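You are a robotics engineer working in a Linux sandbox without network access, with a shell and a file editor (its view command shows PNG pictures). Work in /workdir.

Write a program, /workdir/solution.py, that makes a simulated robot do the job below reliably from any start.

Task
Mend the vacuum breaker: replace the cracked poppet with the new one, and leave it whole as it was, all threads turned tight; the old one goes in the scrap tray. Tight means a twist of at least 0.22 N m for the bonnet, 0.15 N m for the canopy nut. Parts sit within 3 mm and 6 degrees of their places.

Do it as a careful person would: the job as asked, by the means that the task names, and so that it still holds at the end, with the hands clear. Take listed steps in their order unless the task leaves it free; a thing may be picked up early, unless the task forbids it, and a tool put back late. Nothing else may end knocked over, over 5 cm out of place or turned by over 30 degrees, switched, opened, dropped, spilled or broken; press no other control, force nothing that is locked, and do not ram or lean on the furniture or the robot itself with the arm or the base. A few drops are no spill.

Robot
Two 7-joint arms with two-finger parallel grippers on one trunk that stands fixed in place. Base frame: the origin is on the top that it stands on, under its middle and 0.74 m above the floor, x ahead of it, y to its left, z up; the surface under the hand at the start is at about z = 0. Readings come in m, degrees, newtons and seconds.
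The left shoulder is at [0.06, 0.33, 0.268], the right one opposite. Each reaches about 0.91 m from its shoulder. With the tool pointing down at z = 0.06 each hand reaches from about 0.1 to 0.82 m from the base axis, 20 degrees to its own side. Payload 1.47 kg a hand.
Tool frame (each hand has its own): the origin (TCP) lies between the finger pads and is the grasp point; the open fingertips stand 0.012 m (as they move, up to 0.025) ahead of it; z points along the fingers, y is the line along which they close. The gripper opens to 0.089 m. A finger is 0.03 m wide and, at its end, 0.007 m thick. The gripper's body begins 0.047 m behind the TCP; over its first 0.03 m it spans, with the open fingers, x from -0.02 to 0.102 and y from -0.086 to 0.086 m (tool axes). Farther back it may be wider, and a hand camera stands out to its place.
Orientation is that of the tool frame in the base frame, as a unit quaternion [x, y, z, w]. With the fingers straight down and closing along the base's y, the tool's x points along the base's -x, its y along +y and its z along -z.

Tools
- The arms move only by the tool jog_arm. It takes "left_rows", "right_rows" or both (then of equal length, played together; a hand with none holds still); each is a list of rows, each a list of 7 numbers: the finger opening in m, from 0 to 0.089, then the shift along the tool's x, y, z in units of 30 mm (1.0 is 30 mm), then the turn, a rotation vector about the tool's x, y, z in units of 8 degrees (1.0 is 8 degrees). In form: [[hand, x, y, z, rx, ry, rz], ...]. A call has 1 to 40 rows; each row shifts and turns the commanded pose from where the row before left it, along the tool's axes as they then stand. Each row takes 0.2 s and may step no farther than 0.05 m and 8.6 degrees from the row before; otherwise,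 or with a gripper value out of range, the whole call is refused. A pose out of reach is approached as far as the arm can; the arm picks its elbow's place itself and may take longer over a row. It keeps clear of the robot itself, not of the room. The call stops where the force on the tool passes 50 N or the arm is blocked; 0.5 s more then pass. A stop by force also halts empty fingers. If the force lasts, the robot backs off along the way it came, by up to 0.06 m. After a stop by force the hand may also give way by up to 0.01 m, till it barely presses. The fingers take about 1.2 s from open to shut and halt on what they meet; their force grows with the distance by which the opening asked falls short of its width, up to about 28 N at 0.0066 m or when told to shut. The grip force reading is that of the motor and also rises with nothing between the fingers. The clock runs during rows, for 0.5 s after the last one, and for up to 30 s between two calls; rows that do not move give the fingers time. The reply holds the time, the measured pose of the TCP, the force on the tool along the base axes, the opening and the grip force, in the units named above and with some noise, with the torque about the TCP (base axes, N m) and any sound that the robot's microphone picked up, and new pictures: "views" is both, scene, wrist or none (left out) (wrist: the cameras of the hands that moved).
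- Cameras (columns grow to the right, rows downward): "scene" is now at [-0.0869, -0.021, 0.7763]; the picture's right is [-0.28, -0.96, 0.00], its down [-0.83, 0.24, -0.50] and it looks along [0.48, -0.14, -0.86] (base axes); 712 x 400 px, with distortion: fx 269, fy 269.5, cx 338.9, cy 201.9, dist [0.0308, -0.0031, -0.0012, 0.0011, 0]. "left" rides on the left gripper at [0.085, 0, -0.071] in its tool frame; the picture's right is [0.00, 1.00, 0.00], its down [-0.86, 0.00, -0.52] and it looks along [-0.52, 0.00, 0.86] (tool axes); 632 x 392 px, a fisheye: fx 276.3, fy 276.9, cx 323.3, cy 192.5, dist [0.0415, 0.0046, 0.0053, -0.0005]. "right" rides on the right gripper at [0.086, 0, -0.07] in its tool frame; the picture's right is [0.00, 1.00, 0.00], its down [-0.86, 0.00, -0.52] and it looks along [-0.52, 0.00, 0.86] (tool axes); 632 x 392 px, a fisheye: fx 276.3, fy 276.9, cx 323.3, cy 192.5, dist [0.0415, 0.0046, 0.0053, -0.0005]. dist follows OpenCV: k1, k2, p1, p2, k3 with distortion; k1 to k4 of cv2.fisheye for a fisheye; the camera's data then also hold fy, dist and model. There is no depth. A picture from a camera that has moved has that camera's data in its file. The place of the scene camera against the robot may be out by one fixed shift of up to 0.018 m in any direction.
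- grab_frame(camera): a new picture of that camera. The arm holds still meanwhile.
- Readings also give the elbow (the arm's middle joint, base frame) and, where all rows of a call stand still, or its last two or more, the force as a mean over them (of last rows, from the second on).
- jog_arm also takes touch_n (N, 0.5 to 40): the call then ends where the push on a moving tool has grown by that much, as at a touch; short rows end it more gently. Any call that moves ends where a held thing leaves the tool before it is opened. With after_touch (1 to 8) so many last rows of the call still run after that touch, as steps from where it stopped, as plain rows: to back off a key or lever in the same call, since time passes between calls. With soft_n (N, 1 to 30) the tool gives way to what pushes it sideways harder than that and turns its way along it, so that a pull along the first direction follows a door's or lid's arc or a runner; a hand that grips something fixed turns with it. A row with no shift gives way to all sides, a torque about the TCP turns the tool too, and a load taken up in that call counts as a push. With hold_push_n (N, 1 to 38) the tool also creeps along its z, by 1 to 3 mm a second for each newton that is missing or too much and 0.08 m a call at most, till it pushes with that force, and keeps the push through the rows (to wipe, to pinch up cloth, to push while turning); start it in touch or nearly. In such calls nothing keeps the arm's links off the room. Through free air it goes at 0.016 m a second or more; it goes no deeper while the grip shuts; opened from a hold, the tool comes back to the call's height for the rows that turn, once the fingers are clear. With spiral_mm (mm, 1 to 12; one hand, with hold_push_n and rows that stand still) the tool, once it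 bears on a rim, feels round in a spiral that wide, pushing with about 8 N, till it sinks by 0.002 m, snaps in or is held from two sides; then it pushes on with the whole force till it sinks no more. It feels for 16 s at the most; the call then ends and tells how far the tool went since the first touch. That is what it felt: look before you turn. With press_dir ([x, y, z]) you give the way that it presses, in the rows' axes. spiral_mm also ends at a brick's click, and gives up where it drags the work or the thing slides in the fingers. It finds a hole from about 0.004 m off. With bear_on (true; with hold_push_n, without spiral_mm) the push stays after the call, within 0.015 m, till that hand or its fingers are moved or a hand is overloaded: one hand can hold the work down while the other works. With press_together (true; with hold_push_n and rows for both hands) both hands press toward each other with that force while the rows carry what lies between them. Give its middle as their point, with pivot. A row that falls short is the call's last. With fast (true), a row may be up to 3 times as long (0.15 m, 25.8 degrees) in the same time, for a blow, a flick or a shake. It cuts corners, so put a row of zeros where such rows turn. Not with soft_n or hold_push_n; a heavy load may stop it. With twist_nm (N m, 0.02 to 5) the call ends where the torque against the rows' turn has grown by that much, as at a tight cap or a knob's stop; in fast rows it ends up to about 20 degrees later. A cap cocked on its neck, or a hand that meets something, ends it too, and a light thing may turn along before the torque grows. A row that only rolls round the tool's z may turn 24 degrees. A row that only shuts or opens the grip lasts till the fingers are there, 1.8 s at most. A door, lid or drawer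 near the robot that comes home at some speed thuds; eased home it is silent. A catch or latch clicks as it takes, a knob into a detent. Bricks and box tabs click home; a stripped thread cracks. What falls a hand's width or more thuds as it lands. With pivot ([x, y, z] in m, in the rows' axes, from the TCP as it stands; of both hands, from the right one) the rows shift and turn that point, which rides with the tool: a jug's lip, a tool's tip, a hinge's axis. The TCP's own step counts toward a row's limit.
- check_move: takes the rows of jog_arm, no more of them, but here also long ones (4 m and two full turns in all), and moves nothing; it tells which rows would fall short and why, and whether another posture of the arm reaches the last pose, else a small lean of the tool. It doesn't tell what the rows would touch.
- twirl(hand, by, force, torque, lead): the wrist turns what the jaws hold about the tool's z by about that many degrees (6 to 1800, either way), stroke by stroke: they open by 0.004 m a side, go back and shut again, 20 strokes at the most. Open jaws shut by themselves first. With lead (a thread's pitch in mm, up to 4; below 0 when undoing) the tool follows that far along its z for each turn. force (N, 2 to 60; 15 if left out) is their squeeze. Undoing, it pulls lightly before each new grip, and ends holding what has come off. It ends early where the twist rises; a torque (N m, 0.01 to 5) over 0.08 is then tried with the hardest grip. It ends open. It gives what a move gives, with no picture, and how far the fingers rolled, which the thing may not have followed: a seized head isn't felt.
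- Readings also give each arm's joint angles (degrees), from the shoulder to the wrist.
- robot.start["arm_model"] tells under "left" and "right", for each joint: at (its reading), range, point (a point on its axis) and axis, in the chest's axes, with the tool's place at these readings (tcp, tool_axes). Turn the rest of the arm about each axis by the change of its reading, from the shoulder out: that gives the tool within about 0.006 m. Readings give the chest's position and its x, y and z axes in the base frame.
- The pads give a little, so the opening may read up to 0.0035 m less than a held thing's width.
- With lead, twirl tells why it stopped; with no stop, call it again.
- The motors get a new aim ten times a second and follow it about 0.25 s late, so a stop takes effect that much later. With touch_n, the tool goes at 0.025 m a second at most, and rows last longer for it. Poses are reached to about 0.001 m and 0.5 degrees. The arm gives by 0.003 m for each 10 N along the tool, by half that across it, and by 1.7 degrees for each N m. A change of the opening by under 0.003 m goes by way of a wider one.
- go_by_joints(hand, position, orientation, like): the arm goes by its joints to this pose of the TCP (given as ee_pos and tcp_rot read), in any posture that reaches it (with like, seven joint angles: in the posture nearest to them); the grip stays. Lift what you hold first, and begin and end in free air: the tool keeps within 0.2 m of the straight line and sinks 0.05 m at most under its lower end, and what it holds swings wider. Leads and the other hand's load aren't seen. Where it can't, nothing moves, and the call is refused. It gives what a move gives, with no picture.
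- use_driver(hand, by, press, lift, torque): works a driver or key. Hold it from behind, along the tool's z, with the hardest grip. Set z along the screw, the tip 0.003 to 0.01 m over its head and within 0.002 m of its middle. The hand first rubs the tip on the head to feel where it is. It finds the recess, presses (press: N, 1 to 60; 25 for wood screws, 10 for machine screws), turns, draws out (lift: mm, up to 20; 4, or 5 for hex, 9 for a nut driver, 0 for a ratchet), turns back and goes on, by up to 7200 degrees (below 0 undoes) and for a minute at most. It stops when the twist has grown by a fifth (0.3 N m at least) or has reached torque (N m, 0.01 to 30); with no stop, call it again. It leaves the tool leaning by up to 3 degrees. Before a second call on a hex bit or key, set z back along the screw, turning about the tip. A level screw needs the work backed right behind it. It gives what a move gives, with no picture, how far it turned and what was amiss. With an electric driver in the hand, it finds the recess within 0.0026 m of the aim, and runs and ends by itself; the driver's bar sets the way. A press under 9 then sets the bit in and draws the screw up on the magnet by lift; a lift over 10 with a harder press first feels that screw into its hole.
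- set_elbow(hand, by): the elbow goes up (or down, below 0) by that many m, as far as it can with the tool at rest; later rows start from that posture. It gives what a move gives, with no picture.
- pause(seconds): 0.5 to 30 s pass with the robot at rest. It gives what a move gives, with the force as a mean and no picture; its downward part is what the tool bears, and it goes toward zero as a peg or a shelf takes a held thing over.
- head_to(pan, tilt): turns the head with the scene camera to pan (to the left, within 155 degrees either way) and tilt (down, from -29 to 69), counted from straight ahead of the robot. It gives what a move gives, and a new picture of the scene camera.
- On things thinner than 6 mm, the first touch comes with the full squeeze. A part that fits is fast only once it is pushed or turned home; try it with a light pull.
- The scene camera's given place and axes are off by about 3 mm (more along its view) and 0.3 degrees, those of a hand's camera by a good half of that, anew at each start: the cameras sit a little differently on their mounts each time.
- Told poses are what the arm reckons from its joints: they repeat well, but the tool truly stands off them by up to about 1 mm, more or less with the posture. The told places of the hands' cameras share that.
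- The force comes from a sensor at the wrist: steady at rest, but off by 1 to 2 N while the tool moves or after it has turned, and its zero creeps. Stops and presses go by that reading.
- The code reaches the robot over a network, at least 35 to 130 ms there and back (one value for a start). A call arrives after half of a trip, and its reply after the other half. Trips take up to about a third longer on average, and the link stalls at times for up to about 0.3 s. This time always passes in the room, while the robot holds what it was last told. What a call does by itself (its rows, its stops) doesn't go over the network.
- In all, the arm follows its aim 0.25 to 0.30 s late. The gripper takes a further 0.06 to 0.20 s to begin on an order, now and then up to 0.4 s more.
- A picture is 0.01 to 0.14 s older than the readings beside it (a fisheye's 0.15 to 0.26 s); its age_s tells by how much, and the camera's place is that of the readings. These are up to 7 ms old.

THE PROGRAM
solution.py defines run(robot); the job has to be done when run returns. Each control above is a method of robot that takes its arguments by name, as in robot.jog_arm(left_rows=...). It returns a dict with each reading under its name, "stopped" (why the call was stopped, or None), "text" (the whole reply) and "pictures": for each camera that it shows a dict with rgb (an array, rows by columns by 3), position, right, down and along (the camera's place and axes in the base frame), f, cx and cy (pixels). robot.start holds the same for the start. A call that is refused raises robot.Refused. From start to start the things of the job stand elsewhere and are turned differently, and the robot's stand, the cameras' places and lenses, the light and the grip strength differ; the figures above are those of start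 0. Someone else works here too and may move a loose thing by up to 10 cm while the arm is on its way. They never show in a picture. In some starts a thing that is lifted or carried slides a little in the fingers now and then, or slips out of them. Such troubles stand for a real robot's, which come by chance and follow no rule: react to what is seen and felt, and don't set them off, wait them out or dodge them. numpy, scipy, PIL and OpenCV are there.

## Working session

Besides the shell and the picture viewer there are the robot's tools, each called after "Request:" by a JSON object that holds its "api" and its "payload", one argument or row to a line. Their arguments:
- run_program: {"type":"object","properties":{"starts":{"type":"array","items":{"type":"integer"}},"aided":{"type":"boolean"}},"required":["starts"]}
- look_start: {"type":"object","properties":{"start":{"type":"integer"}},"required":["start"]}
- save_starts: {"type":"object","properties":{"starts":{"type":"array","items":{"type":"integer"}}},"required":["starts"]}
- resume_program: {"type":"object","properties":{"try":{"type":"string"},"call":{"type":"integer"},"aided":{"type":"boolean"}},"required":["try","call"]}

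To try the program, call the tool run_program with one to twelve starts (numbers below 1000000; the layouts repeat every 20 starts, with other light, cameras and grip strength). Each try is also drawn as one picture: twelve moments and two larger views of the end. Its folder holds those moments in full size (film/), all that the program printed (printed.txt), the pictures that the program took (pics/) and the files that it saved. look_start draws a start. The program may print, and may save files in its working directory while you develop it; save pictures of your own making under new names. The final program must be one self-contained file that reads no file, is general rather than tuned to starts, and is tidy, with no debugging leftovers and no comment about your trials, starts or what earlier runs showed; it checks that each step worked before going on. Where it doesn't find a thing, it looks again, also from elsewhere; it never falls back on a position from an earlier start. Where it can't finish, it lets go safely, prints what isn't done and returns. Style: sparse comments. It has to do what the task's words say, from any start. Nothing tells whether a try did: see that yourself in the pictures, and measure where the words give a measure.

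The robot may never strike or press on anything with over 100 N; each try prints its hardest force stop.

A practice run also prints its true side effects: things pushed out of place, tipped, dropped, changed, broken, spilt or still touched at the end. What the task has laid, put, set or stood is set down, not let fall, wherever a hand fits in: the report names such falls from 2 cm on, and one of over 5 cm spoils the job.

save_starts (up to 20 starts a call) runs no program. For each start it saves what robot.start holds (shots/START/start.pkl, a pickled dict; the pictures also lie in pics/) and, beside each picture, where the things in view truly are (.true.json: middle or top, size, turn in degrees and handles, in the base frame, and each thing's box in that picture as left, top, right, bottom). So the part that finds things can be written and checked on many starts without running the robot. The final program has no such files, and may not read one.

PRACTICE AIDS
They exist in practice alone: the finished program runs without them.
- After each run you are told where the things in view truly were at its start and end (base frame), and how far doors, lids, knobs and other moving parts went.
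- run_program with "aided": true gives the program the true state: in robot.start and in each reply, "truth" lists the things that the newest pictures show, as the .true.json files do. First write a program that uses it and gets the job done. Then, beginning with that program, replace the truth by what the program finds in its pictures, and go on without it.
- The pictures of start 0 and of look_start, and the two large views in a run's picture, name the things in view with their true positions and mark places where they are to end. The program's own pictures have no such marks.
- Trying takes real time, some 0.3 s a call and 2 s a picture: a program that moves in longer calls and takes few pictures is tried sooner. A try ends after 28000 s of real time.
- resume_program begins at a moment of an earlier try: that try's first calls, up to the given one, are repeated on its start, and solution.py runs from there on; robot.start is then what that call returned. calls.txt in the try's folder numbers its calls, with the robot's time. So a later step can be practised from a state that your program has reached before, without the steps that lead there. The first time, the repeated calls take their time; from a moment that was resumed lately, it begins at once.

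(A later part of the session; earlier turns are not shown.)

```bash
        return self.jog(rows, **options)
'''
open('src/e_arm.py','w').write(s)
E
cat > src/f_hand.py <<'E'


class Rover:
    """Moves the hand over the charted bench and keeps track of where the parts are."""

    ROLLS = range(-150, 151, 15)
    OVER_PARTS = 0.07

    def __init__(self, robot):
        self.robot = robot
        self.arm = Arm(robot)
        self.bench = Bench()
        self.camera_error = np.zeros(3), np.zeros(3)
        self.breaker = None
        self.tray = None
        self.places = {}
        self.held = None
        self.in_hand = None
        self.stretch = apart(self.bench.cells, self.arm.shoulder)
        self.off_robot = np.min([apart(self.bench.cells, self.arm.shoulder * side)
                                 for side in ([1, 1, 0], [0, 0, 0], [1, -1, 0])], axis=0)

    def on_axis(self, height):
        return Pose(self.breaker + height * UP, UP)

    def mounted(self, part):
        pose = self.places.get(part)
        return pose is not None and apart(pose.foot, self.breaker) < 0.004 and lean(pose.axis) < 10

    def held_pose(self):
        rotation = self.arm.rotation
        return Pose(self.arm.position + rotation.apply(self.in_hand.foot), rotation.apply(self.in_hand.axis))

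    def hold(self, part, pose):
        back = self.arm.rotation.inv()
        self.held = part
        self.in_hand = Pose(back.apply(pose.foot - self.arm.position), back.apply(pose.axis))
        self.in_hand.foot[1] = self.in_hand.axis[1] = 0
        self.places.pop(part, None)

    def grips(self, part):
        return -0.004 < self.arm.opening - part.width < 0.003

    def check_grip(self):
        if self.held and not self.grips(self.held):
            part, self.held = self.held, None
            raise Trouble(f"the {part.name} is not in the fingers")

    def heights(self, without=None):
        heights = self.bench.heights.copy()
        if self.tray and without is not self.tray:
            heights = np.maximum(heights, np.float32(0.03) * (tray_depth(self.tray, self.bench.cells) > -0.004))
        if self.breaker is not None:
            heights[self.bench.around(self.breaker, BODY_RADIUS + 0.001)] = RIM
        for part, pose in self.places.items():
            if part is not without:
                points = surface(part, pose)
                np.maximum.at(heights, self.bench.index(points), points[:, 2])
        return heights

    def moving_points(self, opening):
        points = hand_points(opening)
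        return np.vstack([points, surface(self.held, self.in_hand)]) if self.held else points

    def route(self, goal):
        """A way up, over everything in between and down to the goal."""
        heights = self.bench.widen(np.maximum(self.heights(), self.OVER_PARTS), 0.02)
        points = self.moving_points(self.arm.opening)
        start = self.arm.aim
        aims = [start] + self.arm.line(start, goal, 0.03)
        needs = []
        for aim in aims:
            spread = self.arm.rotation_of(aim).apply(points)
            needs.append(np.max(heights[self.bench.index(aim.position + spread)] - spread[:, 2]) + 0.015)
        needs = np.maximum(ndimage.maximum_filter1d(needs, 3), [aim.position[2] for aim in aims])
        levels = np.minimum(np.maximum.accumulate(needs), np.maximum.accumulate(needs[::-1])[::-1])
        corners = [start] + [raised(aim, level - aim.position[2]) for aim, level in zip(aims, levels)] + [goal]
        return [aim for pair in zip(corners, corners[1:]) for aim in self.arm.line(*pair)]

    def travel(self, goal):
        stopped = self.arm.jog(self.arm.rows(self.route(goal) + [goal]))
        if stopped:
            self.arm.rest(5)
        self.check_grip()
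        if stopped or self.arm.miss(goal) > 0.005:
            raise Trouble(stopped or "the arm fell short")
        self.arm.trim()

    def choose(self, options, opening, approach, without=None):
        """Of (aim, cost) options, the cheapest with room for the hand and a way in from approach(aim)."""
        heights = self.heights(without)
        charts = [self.bench.widen(heights, margin) for margin in (0, 0.005, 0.01, 0.015, 0.025)]
        points = hand_points(opening)
        ranked = []
        for aim, cost in options:
            spread = self.arm.rotation_of(aim).apply(points)
            spread = np.vstack([spread + place for place in np.linspace(aim.position, approach(aim).position, 3)])
            index = self.bench.index(spread)
            tight = sum(np.any(spread[:, 2] < 1.05 * chart[index]) for chart in charts)
            wrist = self.arm.backed(aim, 0.25).position
            if tight < len(charts) and abs(aim.roll) < 160 and np.linalg.norm(wrist - self.arm.shoulder) < 0.73:
                ranked.append((cost + 0.4 * tight ** 2 + abs(aim.roll - self.arm.aim.roll) / 600, aim))
        for _, aim in sorted(ranked, key=lambda entry: entry[0]):
            if self.arm.reaches(self.route(approach(aim)) + self.arm.line(approach(aim), raised(aim, -0.005))):
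                return aim
        return None


class Finder(Rover):
    """Finds the breaker, the tray and the loose parts."""

    def look(self):
        self.arm.rest(views="wrist")
        self.check_grip()
        return View(self.arm.reading).correct(*self.camera_error)

    def breaker_points(self):
        body = [self.breaker + circle(BODY_RADIUS, height, 24) for height in (0.05, RIM)]
        return np.vstack(body + [surface(part, pose) for part, pose in self.places.items() if self.mounted(part)])

    def bench_view(self):
        view = self.look().without(self.breaker_points())
        return view.without(surface(self.held, self.held_pose())) if self.held else view

    def lookouts(self, spots, rolls=(-120, 0, 120)):
        """Goes to views from above each of the spots in turn, as near as is handy."""
        handy = (self.stretch < 0.63) & (self.off_robot > 0.19) & (self.bench.cells[..., 0] <= self.breaker[0])
        for spot in spots:
            place = self.bench.best(np.where(handy, -apart(self.bench.cells, spot), -np.inf)) + 0.22 * UP
            for roll in rolls[::1 if self.arm.aim.roll < 0 else -1]:
                aim = Aim(place + (0.04 * UP if self.held else 0), roll)
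                if self.arm.reaches(self.route(aim)):
                    self.travel(aim)
                    yield

    def rounds(self, first):
        offsets = [(-0.14, -0.05, 0), (0, 0, 0), (0, -0.17, 0), (-0.2, -0.2, 0), (-0.17, 0.17, 0), (0, 0.2, 0)]
        return [first] + [spot for spot in self.breaker + offsets if apart(spot, first) > 0.05]

    def find_breaker(self):
        area = disc(np.array([0.36, -0.05, 0]), 0.4, 0.006)
        views = [self.look()]
        for y, roll in ((-0.1, -90), (-0.1, 90), (0.1, -90), (-0.2, 0), (0.1, 90), (0, 0)):
            finds = upright_fits(WHOLE, views, area, 6)
            if finds and max(finds, key=merit).score > 0.28:
                return max(finds, key=merit).pose.foot
            self.travel(Aim(np.array([0.3, y, 0.32]), roll))
            views.append(self.look())
        raise Trouble("the vacuum breaker was not found")

    def best_find(self, part, views):
        """The part where the views show it best: on the breaker, standing on the bench or fallen over."""
        below = [view.without(self.breaker_points()) for view in views]
        cells = self.bench.cells[(self.stretch < 0.86) & (self.bench.heights <= 0.1)]
        finds = upright_fits(part, below, cells, 10)
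        others = self.heights(part) > 0.035

        def worth(find):
            crowded = others[self.bench.index(find.pose.foot)] and find.pose.foot[2] < 0.05
            return find.score * (0.7 if crowded or not self.bench.heights.any() else 1)

        if part in self.handled:
            for find in sorted(finds, key=lambda find: -worth(find._replace(score=find.colour)))[:4]:
                finds += fallen_fits(part, below, find.pose.foot)
            for height in {part.level(part.thread), part.entry, 0.145 if part is NUT else part.entry}:
                finds += upright_fits(part, views, disc(self.breaker + height * UP, 0.036))
        best = max(finds, key=worth, default=None)
        return best if best and worth(best) > 0.24 else None

    def search(self, part, near):
        self.arm.set_grip(WIDE)
        views = []
        for _ in self.lookouts(self.rounds(near)):
            views = views[-3:] + [self.look()]
            find = len(views) > 1 and self.best_find(part, views)
            if find:
                self.places[part] = find.pose
                return
        raise Trouble(f"the {part.name} was not found")

    def sight(self, part, radius):
        """Looks for the part near its known place, and forgets that place if it is not there."""
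        known = self.places.pop(part)
        view = self.bench_view() if known.foot[2] < 0.05 else self.look()
        turns = [UP] if 30 < lean(known.axis) < 170 else []
        guesses = [known] + [pose for _, pose in scan(part, [view], disc(known.foot, radius), known.axis)]
        find = max((refine(part, [view], pose, turns=turns) for pose in guesses), key=merit)
        if find.score > (0.13 if apart(find.pose.foot, known.foot) < 0.004 else 0.3):
            self.places[part] = find.pose
        return self.places.get(part)

    def search_tray(self, near):
        views = []
        for _ in self.lookouts(self.rounds(near)):
            views = views[-2:] + [self.bench_view()]
            tray = self.bench.find_tray(views)
            if tray:
                return tray
        raise Trouble("the scrap tray was not found")

    def tray_stayed(self):
        before = self.tray
        self.tray = self.bench.find_tray([self.bench_view()]) or self.search_tray(before.centre)
        return apart(self.tray.centre, before.centre) < 0.011

    def spot_is_free(self, spot, radius):
        view, points = self.bench_view(), disc(spot, radius)
        return np.sum(view.at((1 - view.tints["mat"]) * view.clear, points)) < 0.15 * len(points)

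    def inspect_held(self):
        find = fit_held(self.held, self.look(), self.held_pose())
        if find.edge > 0.25:
            self.hold(self.held, find.pose)


class Handler(Finder):
    """Picks loose parts up and sets them down."""

    def aim_with(self, point, spot, roll, pitch):
        """The aim that brings a point of the tool frame to the spot; the roll counts at the spot."""
        position = spot - self.arm.rotation_of(Aim(spot, roll, pitch)).apply(point)
        return Aim(position, self.arm.roll_for(roll - self.arm.roll_for(0, spot), position), pitch)

    def grasp_aim(self, part, pose, roll, pitch):
        """Puts the lowest stretch of the pads on the drum to be gripped."""
        _, bottom, top, _ = part.drums[1]
        spot = pose.foot + pose.axis * (max(part.hold, bottom) + top) / 2
        pad = np.array([0, 0, fingertip(part.width)])
        slope = abs(np.sin(np.radians(pitch)))
        if lean(pose.axis) < 30:
            pad[0] = 0.011 * np.clip(pitch / 30, -1, 1)
            spot[2] = pose.foot[2] + part.hold + (0.015 - abs(pad[0])) * slope
        else:
            pad[2] -= np.clip(spot[2] - 0.002 - 0.015 * slope, 0, 0.008)
            spot[2] = max(spot[2], 0.002 + 0.015 * slope)
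        return self.aim_with(pad, spot, roll, pitch)

    def grasp_options(self, part, pose):
        rolls = self.ROLLS
        if 30 < lean(pose.axis) < 170:
            heading = np.degrees(np.arctan2(pose.axis[1], pose.axis[0]))
            spot = self.grasp_aim(part, pose, 0, 0).position
            rolls = [self.arm.roll_for(heading + half, spot) for half in (0, 180)]
        tall = self.heights(part)
        for roll in rolls:
            for pitch in (0, -15, 15, -30, 30, -45, -60, -70):
                aim = self.grasp_aim(part, pose, roll, pitch)
                rotation = self.arm.rotation_of(aim)
                standing = standing_pitch(rotation.inv().apply(pose.axis))
                cost = (abs(standing) > 5) * 2 + abs(pitch) / 15 + abs(standing - np.clip(standing, *PITCHES)) / 4
                ray = np.linspace(pose.foot, self.approach(aim).position + rotation.apply(CAMERA), 20)[3:]
                yield aim, cost + 3 * np.any(ray[:, 2] < tall[self.bench.index(ray)] - 0.01)

    def approach(self, aim):
        """From where the fingers go in, along their own line."""
        rise = max(self.OVER_PARTS + 0.04 - aim.position[2], 0.04 if aim.position[2] < 0.1 else 0.065)
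        return self.arm.backed(aim, min(rise / np.cos(np.radians(aim.pitch)), 0.1))

    def seize(self, part, failed):
        """One attempt to take the part from where it was last seen."""
        pose, opening = self.places[part], part.width + 0.02
        options = [(aim, cost + 2 * sum(abs(aim.roll - other.roll) < 40 and apart(aim.position, other.position) < 0.02
                                        for other in failed)) for aim, cost in self.grasp_options(part, pose)]
        self.arm.set_grip(opening)
        grasp = self.choose(options, opening, self.approach, part)
        if grasp is None:
            raise Trouble(f"the hand cannot get at the {part.name}")
        failed.append(grasp)
        self.travel(self.approach(grasp))
        seen = self.sight(part, 0.12)
        if seen is None or apart(seen.foot, pose.foot) > 0.008 or seen.axis @ pose.axis < 0.99:
            return False
        grasp = grasp._replace(position=grasp.position + seen.foot - pose.foot)
        self.arm.move(raised(self.approach(grasp), 0.001))
        self.arm.move(grasp, 0.005, touch_n=4)
        pose = self.sight(part, 0.012)
        if pose is not None and apart(pose.foot, seen.foot) < 0.005 and self.arm.miss(grasp) < 0.004:
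            self.arm.set_grip(0)
            if self.grips(part):
                self.hold(part, pose)
                self.handled.add(part)
                self.arm.move(self.approach(grasp), 0.015)
                self.check_grip()
                return True
            self.arm.set_grip(opening)
            self.places.pop(part)
        self.arm.move(self.approach(grasp), 0.02)
        return False

    def pick(self, part):
        """Takes the part straight from above, after standing it on a better spot if need be."""
        failed = []
        for _ in range(8):
            if part not in self.places:
                self.search(part, self.arm.position)
            if self.mounted(part):
                return
            if self.seize(part, failed):
                if abs(standing_pitch(self.in_hand.axis)) < 5:
                    return
                self.park()
        raise Trouble(f"the {part.name} could not be picked up")

    def upright_at(self, foot, roll):
        return self.aim_with(self.in_hand.foot, foot, roll, np.clip(standing_pitch(self.in_hand.axis), *PITCHES))

    def over(self, aim):
        return raised(aim, self.OVER_PARTS + 0.015)

    def placing_aim(self, spot, without=None):
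        """An aim at which the held part, or else a fingertip, just meets the surface at the spot."""
        aims = [self.upright_at(spot, roll) for roll in self.ROLLS]
        points = aims[0].position + self.arm.rotation_of(aims[0]).apply(self.moving_points(self.held.width))
        rise = spot[2] + 0.001 - points[:, 2].min()
        return self.choose([(raised(aim, rise), 0) for aim in aims], self.held.width + 0.012, self.over, without)

    def lower(self, goal, slow=0.012):
        """Goes down to the goal and a little on, slowly at the end; tells how far above the goal it touched."""
        near = raised(goal, min(slow, self.arm.aim.position[2] - goal.position[2]))
        aims = self.arm.line(self.arm.aim, near, 0.005) + self.arm.line(near, raised(goal, -0.011), 0.002)
        self.arm.jog(self.arm.rows(aims), touch_n=3)
        self.arm.rest()
        self.check_grip()
        return self.arm.position[2] - goal.position[2]

    def set_down(self, aim, floor):
        if self.lower(aim) > 0.009:
            self.arm.move(self.over(aim))
            self.inspect_held()
            return False
        part, pose = self.held, self.held_pose()
        self.release(Pose(pose.foot * FLAT + floor * UP, UP))
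        self.arm.move(self.approach(self.arm.aim), 0.02)
        self.sight(part, 0.03)
        return True

    def release(self, pose, gap=0.012):
        self.arm.set_grip(self.held.width + gap)
        self.places[self.held], self.held = pose, None

    def free_spots(self, part):
        """Roomy spots near the breaker, best first."""
        cells = self.bench.cells
        room = self.bench.distance(self.heights() > 0) - part.radius
        worth = (4 * np.minimum(room, 0.035) + np.minimum(self.off_robot, 0.2)
                 - 3 * np.maximum(self.stretch - 0.62, 0) - 0.3 * apart(cells, self.breaker))
        worth[(room < 0.012) | (self.stretch > 0.67) | (cells[..., 0] > self.breaker[0] + 0.02)] = -np.inf
        for _ in range(15):
            if np.isfinite(worth.max()):
                spot = self.bench.best(worth)
                worth[self.bench.around(spot, 0.045)] = -np.inf
                yield spot

    def park(self):
        """Stands the held part on a free spot of the bench."""
        part = self.held
        for spot in self.free_spots(part):
            aim = self.placing_aim(spot)
            if aim:
                self.travel(self.over(aim))
                if self.spot_is_free(spot, part.radius + 0.008) and self.set_down(aim, 0):
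                    return
        raise Trouble(f"there is no free spot for the {part.name}")

    def scrap(self):
        """Stands the held part in the tray."""
        for _ in range(5):
            aim = self.placing_aim(self.tray.centre + TRAY_FLOOR * UP, self.tray)
            if aim is None:
                break
            self.travel(self.over(aim))
            if self.tray_stayed() and self.set_down(aim, TRAY_FLOOR):
                return
        raise Trouble(f"the {self.held.name} could not be set into the tray")
E
cat > src/g_job.py <<'E'


class Repair(Handler):
    """The steps of the job."""

    SWING = 150

    def clear_right_arm(self):
        wrist = float(np.clip(self.robot.start["right_joint angles"][6], -120, 120))
        for base, elbow in ((30, 35), (20, 45), (35, 50)):
            angles = [base, 0, 0, elbow, 0, 100, wrist]
            position, rotation = forward_kinematics(self.robot.start, "right", angles)
            try:
                self.robot.go_by_joints(hand="right", position=position.tolist(),
                                        orientation=rotation.as_quat().tolist(), like=angles)
                return
            except self.robot.Refused:
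                continue

    def circle_breaker(self):
        views = []
        for roll, height in ((-135, 0.26), (-45, 0.26), (45, 0.26), (135, 0.26), (120, 0.21), (0, 0.21), (-120, 0.21)):
            if views:
                self.arm.turn(roll - self.arm.aim.roll)
            if self.arm.miss(Aim(self.breaker + height * UP, roll)) > 0.005:
                self.travel(Aim(self.breaker + height * UP, roll))
            views.append(self.look())
        return views

    def feel_axis(self):
        """Shutting on the nut draws the hand onto the axis along the line of the fingers."""
        lines, offsets = [], []
        for roll in (-20, -80, -140):
            self.grip_mounted(NUT, roll, NUT.seat)
            self.arm.rest(2)
            lines.append(self.arm.rotation.apply([0, 1, 0])[:2])
            offsets.append(lines[-1] @ (self.arm.position - self.breaker)[:2])
        return np.append(np.linalg.lstsq(lines, offsets, rcond=None)[0], 0)

    def survey(self):
        self.clear_right_arm()
        self.breaker = self.find_breaker()
        views = self.circle_breaker()
        rough = max(upright_fits(WHOLE, views, disc(self.breaker, 0.02)), key=merit, default=None)
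        if rough is None or rough.score < 0.2:
            raise Trouble("the vacuum breaker does not look as expected")
        self.breaker, on_hand = calibrate(views, rough.pose.foot)
        self.places = {part: self.on_axis(part.seat) for part in (OLD, BONNET, CANOPY, NUT)}
        front = self.breaker - [0.14, 0, 0]
        for spot, rolls in ((front + [0, 0.1, 0], [-90]), (front - [0, 0.07, 0], [0, 100])):
            views += [self.look() for _ in self.lookouts([spot], rolls)]
        self.camera_error = on_hand, np.zeros(3)
        views = [view.correct(*self.camera_error) for view in views]
        far = views[:4] + views[7:]
        self.tray = self.bench.find_tray([view.without(self.breaker_points()) for view in far])
        self.tray = self.tray or self.search_tray(front)
        find = self.best_find(NEW, far)
        if find:
            self.places[NEW] = find.pose
        else:
            self.search(NEW, front)
        self.bench.chart(views, [self.breaker_points(), tray_corners(self.tray), surface(NEW, self.places[NEW])])
        in_room = self.feel_axis()
        self.breaker, self.camera_error = self.breaker + in_room, (on_hand, in_room)

    def axis_aim(self, part, roll, foot):
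        return Aim(self.breaker + (foot + part.hold + fingertip(part.width)) * UP, roll)

    def above_mounted(self, part, roll):
        top = max(part.level(part.thread) + part.height, part.entry)
        return self.axis_aim(part, roll, top + 0.016 - part.hold)

    def grip_mounted(self, part, roll, foot):
        """Takes a new grip on a part that sits on the breaker; returns the twist read with open fingers."""
        grasp = self.axis_aim(part, roll, foot)
        if self.held:
            self.release(self.on_axis(foot))
            self.arm.turn(roll - self.arm.aim.roll)
            self.arm.trim()
            self.arm.move(grasp)
        else:
            self.arm.set_grip(part.width + (0.006 if part in (OLD, NEW) else 0.014))
            self.travel(self.above_mounted(part, roll))
            self.arm.move(grasp, 0.004, touch_n=4)
        if self.arm.miss(grasp) > 0.005:
            raise Trouble(f"the fingers do not get round the {part.name}")
        idle = self.arm.twist
        self.arm.set_grip(0)
        self.hold(part, self.on_axis(foot))
        self.check_grip()
        return idle

    def unscrew(self, part, foot):
        """Strokes are sized so that the thread runs out within one, not between two."""
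        count = int(np.ceil((part.thread + 120) / (2 * self.SWING)))
        stroke = (part.thread + 120) / count
        undone = (foot - part.seat) / part.pitch * 360
        for _ in range(count + 4):
            self.grip_mounted(part, -stroke / 2, part.level(undone))
            self.arm.turn(stroke, part.pitch, 20 if undone > 100 else 12, pull=0.004)
            self.check_grip()
            undone += stroke
            if self.arm.miss(self.arm.aim) < 0.0018 and undone > part.thread / 2:
                return
        self.release(self.on_axis(part.level(undone)))
        raise Trouble(f"the {part.name} does not come off")

    def take_off(self, part):
        foot = (self.held_pose() if self.held else self.places[part]).foot[2]
        if part.thread:
            self.unscrew(part, foot)
        else:
            self.grip_mounted(part, 0, foot)
        self.handled.add(part)
        clear = raised(self.arm.aim, part.entry + 0.018 - self.held_pose().foot[2])
        self.arm.move(clear, 0.005, touch_n=8)
        self.check_grip()
        if self.arm.miss(clear) > 0.005:
            self.release(self.held_pose())
            raise Trouble(f"the {part.name} sticks")
        self.inspect_held()

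    def insert(self, part):
        rest = part.level(part.thread)
        self.travel(self.upright_at(self.breaker + (part.entry + 0.018) * UP, 0))
        self.inspect_held()
        home = self.upright_at(self.breaker + rest * UP, 0)
        depth = part.entry - rest
        self.arm.move(raised(home, depth + 0.008))
        short = self.lower(home, depth + 0.008)
        if short > 0.4 * depth:
            self.arm.rest(3, hold_push_n=4, spiral_mm=3)
            short = self.lower(raised(self.arm.aim, home.position[2] - self.arm.aim.position[2]), depth)
        if short > 0.4 * depth:
            raise Trouble(f"the {part.name} does not go in")

    def tighten(self, part):
        """Goes on in small steps until the twist is there; tells whether it came."""
        idle = self.grip_mounted(part, 60, part.seat)
        twists = []
        while len(twists) < (18 if max(twists, default=0) > 0.14 else 8):
            self.arm.turn(-4)
            twists.append(self.arm.twist - idle)
            if twists[-1] > part.torque:
                break
        self.check_grip()
        return twists[-1] > 0.75 * part.torque

    def screw(self, part):
        """Tells whether the part came tight after as many turns as its thread has."""
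        left = part.thread
        for _ in range(int(part.thread / self.SWING / 2) + 5):
            self.grip_mounted(part, self.SWING, part.level(left))
            push = {"hold_push_n": 3} if left > part.thread - 500 or left < -100 else {}
            rate = 8 if left == part.thread or left < 2 * self.SWING + 100 else 16
            stopped = self.arm.turn(-2 * self.SWING, part.pitch, rate, twist_nm=0.2, **push)
            self.check_grip()
            left -= self.SWING - self.arm.aim.roll
            if stopped and self.tighten(part):
                return left < 300
        return False

    def confirm(self, part):
        find = fit_on_axis(part, self.look(), self.on_axis(part.seat))
        if find.edge < 0.12:
            self.places.pop(part)
            raise Trouble(f"the {part.name} is not in its place")
        if find.pose.foot[2] > part.seat + 0.003:
            self.places[part] = find.pose
            self.take_off(part)
            raise Trouble(f"the {part.name} does not sit home")

    def remove(self, part):
        if not self.held:
            self.pick(part)
        if self.mounted(part) or part not in self.handled:
            self.take_off(part)
        if part is OLD:
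            self.scrap()
            self.check_scrap()
        else:
            self.park()

    def check_scrap(self):
        self.tray_stayed()
        if OLD not in self.places or not self.sight(OLD, 0.12):
            self.search(OLD, self.tray.centre)
        if tray_depth(self.tray, surface(OLD, self.places[OLD])).min() < -0.003:
            raise Trouble(f"the {OLD.name} is not in the tray")

    def install(self, part):
        if not self.held:
            self.pick(part)
        if self.held:
            self.insert(part)
        if part.thread and not self.screw(part):
            self.take_off(part)
            raise Trouble(f"the {part.name} does not run down its thread")
        if self.held:
            self.release(self.on_axis(part.seat), 0.005 if part is NEW else 0.012)
            self.arm.move(self.above_mounted(part, self.arm.aim.roll), 0.015)
        else:
            self.travel(self.above_mounted(part, 0))
        self.confirm(part)

    def recheck_tray(self, part):
        if part in self.places and tray_depth(self.tray, self.places[part].foot) > 0:
            next(self.lookouts([self.tray.centre]), None)
            self.check_scrap()
        else:
            self.remove(part)

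    def withdraw(self, height):
        if not self.held:
            self.arm.set_grip(max(self.arm.grip, min(self.arm.opening + 0.006, WIDE)))
        if self.arm.position[2] < height:
            self.arm.move(raised(self.arm.aim, 0.03), 0.005, touch_n=8)

    def persist(self, step, part):
        for _ in range(4):
            try:
                return step(part)
            except Trouble as trouble:
                print(f"Trying again: {trouble}.")
                self.withdraw(0.22)
        return step(part)

    def leave(self):
        try:
            self.withdraw(0.22)
            if self.held:
                self.park()
            self.travel(raised(self.arm.aim, max(0.28 - self.arm.position[2], 0)))
        except (Trouble, self.robot.Refused) as trouble:
            print(f"The hand could not be drawn back fully: {trouble}.")

    def work(self):
        steps = [(self.remove, part, "take off") for part in (NUT, CANOPY, BONNET)] + [(self.remove, OLD, "scrap")]
        steps += [(self.install, part, "fit") for part in (NEW, BONNET, CANOPY, NUT)]
        steps += [(self.recheck_tray, OLD, "check on")]
        try:
            self.survey()
            while steps:
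                self.persist(*steps[0][:2])
                steps.pop(0)
            print("The vacuum breaker is mended.")
        except (Trouble, self.robot.Refused) as trouble:
            print(f"Stopped: {trouble}. Not done: " + "; ".join(f"{verb} the {part.name}" for _, part, verb in steps))
        self.leave()


def run(robot):
    Repair(robot).work()
E
python - <<'E'
s=open('/workdir/src/f_hand.py').read().replace("        self.places = {}\n","        self.places = {}\n        self.handled = set()\n"); open('/workdir/src/f_hand.py','w').write(s)
s=open('/workdir/src/a_parts.py').read().replace("TRAY_HALF, TRAY_TOP = np.array([0.055, 0.045]), 0.028","TRAY_HALF, TRAY_FLOOR, TRAY_TOP = np.array([0.055, 0.045]), 0.004, 0.028").replace("CAMERA =","PITCHES = -75, 30\nCAMERA =")
s=s.replace('def frame(','''def standing_pitch(axis):
    """The pitch of the tool at which an axis given in the tool frame points up."""
    return np.degrees(np.arctan2(-axis[0], -axis[2]))


def merit(find):
    return find.score


def frame('''); open('/workdir/src/a_parts.py','w').write(s)
s=open('/workdir/src/c_fit.py').read().replace("values[2:] / 1000, score(values, 0.8)","values[2:] / 1000"); open('/workdir/src/c_fit.py','w').write(s)
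s=open('/workdir/w_log.py').read().replace("Worker","Rover").replace("'shift': j.camera_shift","'shift': j.camera_error[0], 'offset': j.camera_error[1]")
s=s.replace("            st, part = stack()\n","            st, part = stack()\n            if s.job and s.job.held: part = s.job.held\n            if s.n > 1500 or r.get('time_s', 0) > LIMIT or time.time() - T0 > 3000: raise Halt('watchdog')\n")
s=s.replace("LOG = []","LIMIT = 1100\nT0 = time.time()\nclass Halt(Exception): pass").replace("'work', ","'work', 'persist', 'remove', 'install', '<genexpr>', ")
s=s.replace("_run = run","""def traced(owner, name, show):
    old = getattr(owner, name) if owner else globals()[name]
    def inner(*a, **k):
        t = time.process_time(); out = old(*a, **k); log('   #', name, show(out, *a), 'cpu %.1f' % (time.process_time() - t)); return out
    setattr(owner, name, inner) if owner else globals().__setitem__(name, inner)
def err(part, pose):
    t = PROXY[0].truth.get(part.name)
    if pose is None: return f'{part.name} NONE truth {t and (t["centre"], t["tilt"])}'
    mid = pose.foot + pose.axis * part.height / 2
    return f'{part.name} mid {mid} lean {lean(pose.axis):.0f}' + (f' err {((mid - t["centre"]) * 1e3).round(1)} tilt {t["tilt"]}' if t else '')
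def fnd(part, f): return err(part, f.pose if f else None) + (' s%.2f c%.2f e%.2f' % (f.score, f.colour, f.edge) if f else '')
PROXY = []; LAST = []
_refine = refine
def refine(*a, **k):
    f = _refine(*a, **k); LAST.append(f); return f
def top(n=3):
    out = ' '.join('(%.2f c%.2f e%.2f %s l%.0f)' % (f.score, f.colour, f.edge, f.pose.foot.round(3), lean(f.pose.axis)) for f in sorted(LAST, key=merit)[::-1][:n]); LAST.clear(); return out
traced(Finder, 'sight', lambda o, s, p, r: err(p, o) + ' ' + top(1))
traced(Finder, 'best_find', lambda o, s, p, v: fnd(p, o) + ' ' + top(4))
traced(Finder, 'spot_is_free', lambda o, s, p, r: (o, p))
traced(Bench, 'find_tray', lambda o, *a: (o, PROXY[0].truth.get('scrap tray', {}).get('centre')))
traced(None, 'fit_held', lambda o, p, v, q: fnd(p, o) + f' moved {((o.pose.foot - q.foot) * 1e3).round(1)}' + top(0))
traced(None, 'fit_on_axis', lambda o, p, v, q: fnd(p, o) + top(0))
traced(None, 'calibrate', lambda o, *a: (o, top(1)))
traced(Repair, 'feel_axis', lambda o, s: (o * 1e3, s.breaker + o))
traced(Handler, 'lower', lambda o, *a: round(o * 1e3, 1))
traced(Bench, 'chart', lambda o, s, *a: np.save('heights.npy', s.heights))
_print = print
def print(*a, **k):
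    _print(*a, **k)
    if 'file' not in k: log('   !', *a)
_run = run""").replace("    p = Proxy(robot)\n","    p = Proxy(robot); PROXY.append(p)\n")
open('/workdir/w_log.py','w').write(s)
s=open('/workdir/sdev.py').read()
a=s.index('def view('); b=s.index('PARTS=')
s=s[:a]+'''def view(f,shift=None):
    d=load(f); r=dict(d['r'],pictures={'left':d['pic']}); v=View(r); v.d=d; v.name=f; v.fisheye=True
    if shift is None: shift=d.get('shift',np.zeros(3))
    v.p=np.array(r['left_ee_pos']); return v.correct(shift,0)
'''+s[b:]
open('/workdir/sdev.py','w').write(s)
E
cat src/*.py w_log.py > solution.py && python -c "import solution" && (python -m pyflakes solution.py 2>&1 | head); cat > t12.py <<'E'
from sdev import *
for f in sorted(glob.glob('runs/012*/v*_.png')+glob.glob('runs/012*/v*_screw.png')):
    v=cview(f); part=PARTS[f.split('_')[2]]; a=v.d['breaker']; F=fit_on_axis(part,v,Pose(a+part.seat*UP,UP)); print(f[9:],round((F.pose.foot[2]-part.seat)*1e3,1),np.round(F[2:],2))
E
python t12.py; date
```

```text
python3.13: No module named pyflakes
start16/v14891_nut_screw.png 0.3 [0.89 0.63]
start16/v239_new_.png 1.9 [0.33 0.48]
start16/v7315_bon_screw.png -0.3 [0.86 0.6 ]
start16/v7340_can_.png -0.6 [0.68 0.53]
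start2/v11655_nut_screw.png 0.2 [0.9  0.63]
start2/v240_new_.png -0.2 [0.32 0.38]
start2/v6760_bon_screw.png -0.2 [0.88 0.59]
start2/v6782_can_.png 0.7 [0.68 0.52]
start4/v10556_nut_screw.png -0.2 [0.9  0.63]
start4/v239_new_.png 0.7 [0.32 0.44]
start4/v4598_bon_screw.png 0.5 [0.88 0.59]
start4/v4626_can_.png -1.1 [0.68 0.56]
start7/v243_new_.png 0.3 [0.32 0.44]
start7/v6952_bon_screw.png -0.7 [0.88 0.59]
start7/v6977_can_.png -1.0 [0.69 0.58]
start7/v9288_nut_screw.png -0.5 [0.88 0.62]
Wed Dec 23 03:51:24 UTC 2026
```

```bash
cd /workdir && wc -l src/*.py w_log.py && cat src/a_parts.py src/b_view.py
```

```text
  179 src/a_parts.py
   92 src/b_view.py
  193 src/c_fit.py
   60 src/d_bench.py
  138 src/e_arm.py
  375 src/f_hand.py
  253 src/g_job.py
   95 w_log.py
 1385 total
"""Replaces the poppet of the vacuum breaker with the left arm, guided by its hand camera."""
from collections import namedtuple
from copy import copy
from dataclasses import dataclass

import cv2
import numpy as np
from scipy import ndimage
from scipy.optimize import minimize
from scipy.spatial.transform import Rotation

UP = np.array([0.0, 0.0, 1.0])
FLAT = 1 - UP
WIDE = 0.089
PITCHES = -75, 30
CAMERA = np.array([0.085, 0.0, -0.071])
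BODY_RADIUS, RIM, STUD = 0.031, 0.116, 0.173
TRAY_HALF, TRAY_FLOOR, TRAY_TOP = np.array([0.055, 0.045]), 0.004, 0.028

Pose = namedtuple("Pose", "foot axis")
Tray = namedtuple("Tray", "centre yaw")
Find = namedtuple("Find", "score pose colour edge")
Aim = namedtuple("Aim", "position roll pitch", defaults=[0.0])


@dataclass(frozen=True)
class Part:
    """A turned part as a stack of drums; heights count from its foot."""

    name: str
    drums: tuple  # radius, bottom, top, tint; the fingers take the second
    rings: tuple  # round edges: radius, height, weight
    hold: float  # height of the fingertips
    seat: float  # height of its foot in the whole breaker
    leans: tuple = ()  # how its axis leans when it has fallen over
    pitch: float = 0.0
    thread: float = 0.0  # degrees from free to tight
    torque: float = 0.0

    @property
    def radius(self):
        return max(drum[0] for drum in self.drums)

    @property
    def height(self):
        return max(drum[2] for drum in self.drums)

    @property
    def width(self):
        return 2 * self.drums[1][0]

    @property
    def entry(self):
        """The height of its foot as it first meets the breaker."""
        return STUD if self.seat > RIM else RIM

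    def level(self, undone):
        """The height of its foot when it is so many degrees from tight."""
        return self.seat + np.clip(undone, 0, self.thread) / 360 * self.pitch


def poppet(name, tint):
    return Part(name, drums=((0.0225, 0, 0.008, tint), (0.007, 0.008, 0.056, tint), (0.0053, 0.056, 0.058, tint)),
                rings=((0.0225, 0.001, 0.7), (0.0225, 0.008, 1), (0.007, 0.056, 0.7), (0.0053, 0.058, 0.7)),
                hold=0.04, seat=0.075, leans=(108,))


NUT = Part("canopy nut", drums=((0.011, 0, 0.0055, "pale"), (0.0147, 0.0055, 0.015, "pale")),
           rings=((0.0147, 0.0055, 0.7), (0.0147, 0.015, 1), (0.0041, 0.015, 1.5)),
           hold=0.0025, seat=0.159, leans=(90, 180), pitch=0.00125, thread=2160, torque=0.28)
CANOPY = Part("canopy", drums=((0.042, 0, 0.0208, "brass"), (0.013, 0.0208, 0.038, "brass")),
              rings=((0.042, 0, 0.7), (0.042, 0.0208, 1), (0.0128, 0.038, 0.7), (0.0045, 0.038, 1.5)),
              hold=0.026, seat=0.121, leans=(149, 180))
BONNET = Part("bonnet", drums=((0.023, 0, 0.011, "black"), (0.0275, 0.011, 0.0345, "black"), (0.004, 0.0345, 0.068, "pale")),
              rings=((0.0275, 0.011, 1), (0.0275, 0.0345, 1), (0.0255, 0.037, 0.5), (0.0041, 0.037, 1), (0.0033, 0.068, 0.3)),
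              hold=0.016, seat=0.105, leans=(90, 125), pitch=0.002, thread=1080, torque=0.4)
OLD = poppet("cracked poppet", "brown")
NEW = poppet("new poppet", "pale")
WHOLE = Part("vacuum breaker", drums=((0.03, 0.04, 0.121, "brass"), (0.042, 0.121, 0.142, "brass"),
                                      (0.0147, 0.164, 0.174, "pale")),
             rings=((0.042, 0.142, 1), (0.0147, 0.174, 2), (0.0043, 0.174, 1)), hold=0, seat=0)


class Trouble(Exception):
    """A step did not work out."""


def wrap(angle):
    return (angle + 180) % 360 - 180


def unit(vector):
    return vector / (np.linalg.norm(vector, axis=-1, keepdims=True) + 1e-12)


def lean(axis):
    return np.degrees(np.arccos(np.clip(axis[2], -1, 1)))


def standing_pitch(axis):
    """The pitch of the tool at which an axis given in the tool frame points up."""
    return np.degrees(np.arctan2(-axis[0], -axis[2]))


def merit(find):
    return find.score


def frame(axis):
    side = unit(np.cross(axis, [1, 0, 0] if abs(axis[0]) < 0.9 else [0, 1, 0]))
    return np.column_stack([np.cross(side, axis), side, axis])


def lattice(*ranges):
    return np.stack(np.meshgrid(*ranges, indexing="ij"), -1).astype(float)


def circle(radius, height, count):
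    angles = np.arange(count) * 2 * np.pi / count
    return np.column_stack([radius * np.cos(angles), radius * np.sin(angles), np.full(count, height)])


def disc(centre, radius, spacing=0.003):
    steps = np.arange(-int(radius / spacing), int(radius / spacing) + 1) * spacing
    offsets = lattice(steps, steps, [0]).reshape(-1, 3)
    return centre + offsets[np.linalg.norm(offsets, axis=1) <= radius]


def apart(a, b):
    """The distance as seen from above."""
    return np.linalg.norm((a - b)[..., :2], axis=-1)


def surface(part, pose):
    rings = [circle(radius * share, height, 40) for radius, bottom, top, _ in part.drums
             for height in np.linspace(bottom, top, 6) for share in np.linspace(1, 0, 2 + int(radius / 0.005))]
    return pose.foot + np.vstack(rings) @ frame(pose.axis).T


def tray_corners(tray):
    corners = lattice(*np.outer(TRAY_HALF, [-1, 1]), [0, TRAY_TOP]).reshape(-1, 3)
    return tray.centre + Rotation.from_euler("z", tray.yaw, degrees=True).apply(corners)


def tray_depth(tray, points):
    """How far the points lie within the tray's outline, seen from above."""
    local = (points - tray.centre) @ Rotation.from_euler("z", tray.yaw, degrees=True).as_matrix()
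    return np.min(TRAY_HALF - np.abs(local[..., :2]), axis=-1)


def fingertip(opening):
    """How far the fingertips stand ahead of the TCP; they swing on links."""
    return np.sqrt(0.055 ** 2 - (opening / 2 - 0.009) ** 2) - 0.030


def hand_blocks(opening):
    """The gripper as convex blocks, each by two sections: z, x from, x to, y from, y to."""
    tip, gap = fingertip(opening), opening / 2
    finger = [(tip, -0.015, 0.015, gap, gap + 0.007),
              (tip - 0.036, -0.016, 0.016, gap, gap + 0.016),
              (tip - 0.058, -0.017, 0.017, gap, gap + 0.036),
              (-0.09, -0.018, 0.018, 0.01, 0.05)]
    other = [(z, x0, x1, -y1, -y0) for z, x0, x1, y0, y1 in finger]
    palm = [(-0.047, -0.02, 0.02, -0.05, 0.05), (-0.1, -0.038, 0.038, -0.055, 0.055),
            (-0.3, -0.06, 0.06, -0.06, 0.06)]
    camera = [(-0.06, 0.06, 0.102, -0.025, 0.025), (-0.12, 0.02, 0.12, -0.03, 0.03)]
    return [np.array(pair) for piece in (finger, other, palm, camera) for pair in zip(piece, piece[1:])]


def block_points(block, spacing):
    def steps(a, b):
        return np.linspace(a, b, 2 + int(np.max(np.abs(b - a)) / spacing))

    return np.vstack([lattice(steps(x0, x1), steps(y0, y1), [z]).reshape(-1, 3)
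                      for z, x0, x1, y0, y1 in steps(*block)])


def hand_points(opening):
    return np.vstack([block_points(block, 0.012) for block in hand_blocks(opening)])


def ramp(value, zero, one):
    return np.clip((value - zero) / (one - zero), 0, 1).astype(np.float32)


def band(value, zero, low, high, end):
    return ramp(value, zero, low) * ramp(value, end, high)


def classify(rgb):
    """How likely each pixel is of each tint, judged against the green mat; shade leaves greenness as it is."""
    red, light, blue = np.moveaxis(np.log(cv2.GaussianBlur(rgb, (0, 0), 1.2) + 4), -1, 0)
    green, warm = light - 0.6 * red - 0.4 * blue, red - blue
    mat = ndimage.binary_erosion((light > np.log(35)) & (green > 0.07) & (np.abs(warm) < 0.4), iterations=3)
    levels = 0.13, 0.05, np.log(100)
    if mat.sum() > 500:
        levels = np.median(green[mat]), np.percentile(warm[mat], 20), np.percentile(light[mat], 80)
    green, warm, light = green - levels[0], warm - levels[1], light - levels[2]
    unshaded = warm + 0.22 * np.clip(light, -1.3, 0)
    grey = band(green, -0.26, -0.18, -0.08, -0.045) * band(warm, -0.25, -0.12, 0.5, 0.65)
    glare = ramp(rgb[..., 0], 225, 250)
    return {
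        "pale": grey * ramp(light, -1.3, -0.7),
        "black": np.maximum(grey * ramp(light, 0.2, -0.3), ramp(light, -1.4, -1.8)),
        "brass": np.maximum(ramp(green, -0.09, -0.04) * ramp(unshaded, 0.25, 0.4), 0.6 * glare),
        "brown": band(green, -0.32, -0.22, -0.06, -0.02) * ramp(warm, 0.35, 0.5),
        "red": ramp(green, -0.22, -0.34) * ramp(warm, 0.1, 0.3),
        "mat": ramp(green, -0.085, -0.055) * ramp(np.abs(unshaded), 0.27, 0.17) * band(light, -2, -1.7, 0.5, 0.65),
    }


class View:
    """A picture of the hand camera with its colour classes and its edges."""

    def __init__(self, reading):
        picture = reading["pictures"]["left"]
        self.rgb = np.asarray(picture["rgb"], np.float32)
        self.origin = np.array(picture["position"], float)
        left, _, right = np.linalg.svd([picture["right"], picture["down"], picture["along"]])
        self.axes = left @ right
        self.focal = np.array([picture["f"], picture["fy"]])
        self.centre = np.array([picture["cx"], picture["cy"]])
        self.dist = picture["dist"]
        self.tool = Rotation.from_quat(reading["left_tcp_rot"]).as_matrix()
        self.tints = classify(self.rgb)
        self.tensors = {}
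        rows, columns = np.indices(self.rgb.shape[:2])
        self.clear = np.float32(np.hypot(columns - self.centre[0], rows - self.centre[1]) < 0.49 * self.rgb.shape[1])
        for block in hand_blocks(reading["left_opening"])[:7]:
            self.paint(self.clear, reading["left_ee_pos"] + block_points(block, 0.02) @ self.tool.T, 0)

    def correct(self, on_hand, in_room):
        self.origin = self.origin + self.tool @ on_hand + in_room
        return self

    def project(self, points):
        x, y, z = np.moveaxis((points - self.origin) @ self.axes.T, -1, 0)
        radius = np.hypot(x, y) + 1e-12
        angle = np.arctan2(radius, z)
        k, square = self.dist, angle * angle
        gain = angle * (1 + square * (k[0] + square * (k[1] + square * (k[2] + square * k[3])))) / radius
        return np.stack([x * gain, y * gain], -1) * self.focal + self.centre

    @staticmethod
    def sample(image, pixels):
        flat = np.clip(pixels, -9, 9999).astype(np.float32).reshape(1, -1, 2)
        values = [cv2.remap(image, flat[:, i:i + 30000], None, cv2.INTER_LINEAR)[0]
                  for i in range(0, flat.shape[1], 30000)]
        return np.concatenate(values).reshape(pixels.shape[:-1] + image.shape[2:])

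    def at(self, image, points):
        return self.sample(image, self.project(points))

    def paint(self, image, points, value):
        hull = cv2.convexHull(np.clip(self.project(points), -3000, 3000).astype(np.int32))
        cv2.fillConvexPoly(image, hull, value)
        cv2.polylines(image, [hull], True, value, 5)

    def without(self, points):
        """The same view, blind where the given thing stands."""
        other = copy(self)
        other.clear = self.clear.copy()
        self.paint(other.clear, points, 0)
        return other

    def tensor(self, blur):
        if blur not in self.tensors:
            image = cv2.GaussianBlur(np.log(self.rgb + 20), (0, 0), blur)
            dx, dy = cv2.Scharr(image, -1, 1, 0) / 32, cv2.Scharr(image, -1, 0, 1) / 32
            self.tensors[blur] = np.dstack([(dx * dx).mean(2), (dx * dy).mean(2), (dy * dy).mean(2)])
        return self.tensors[blur]
```

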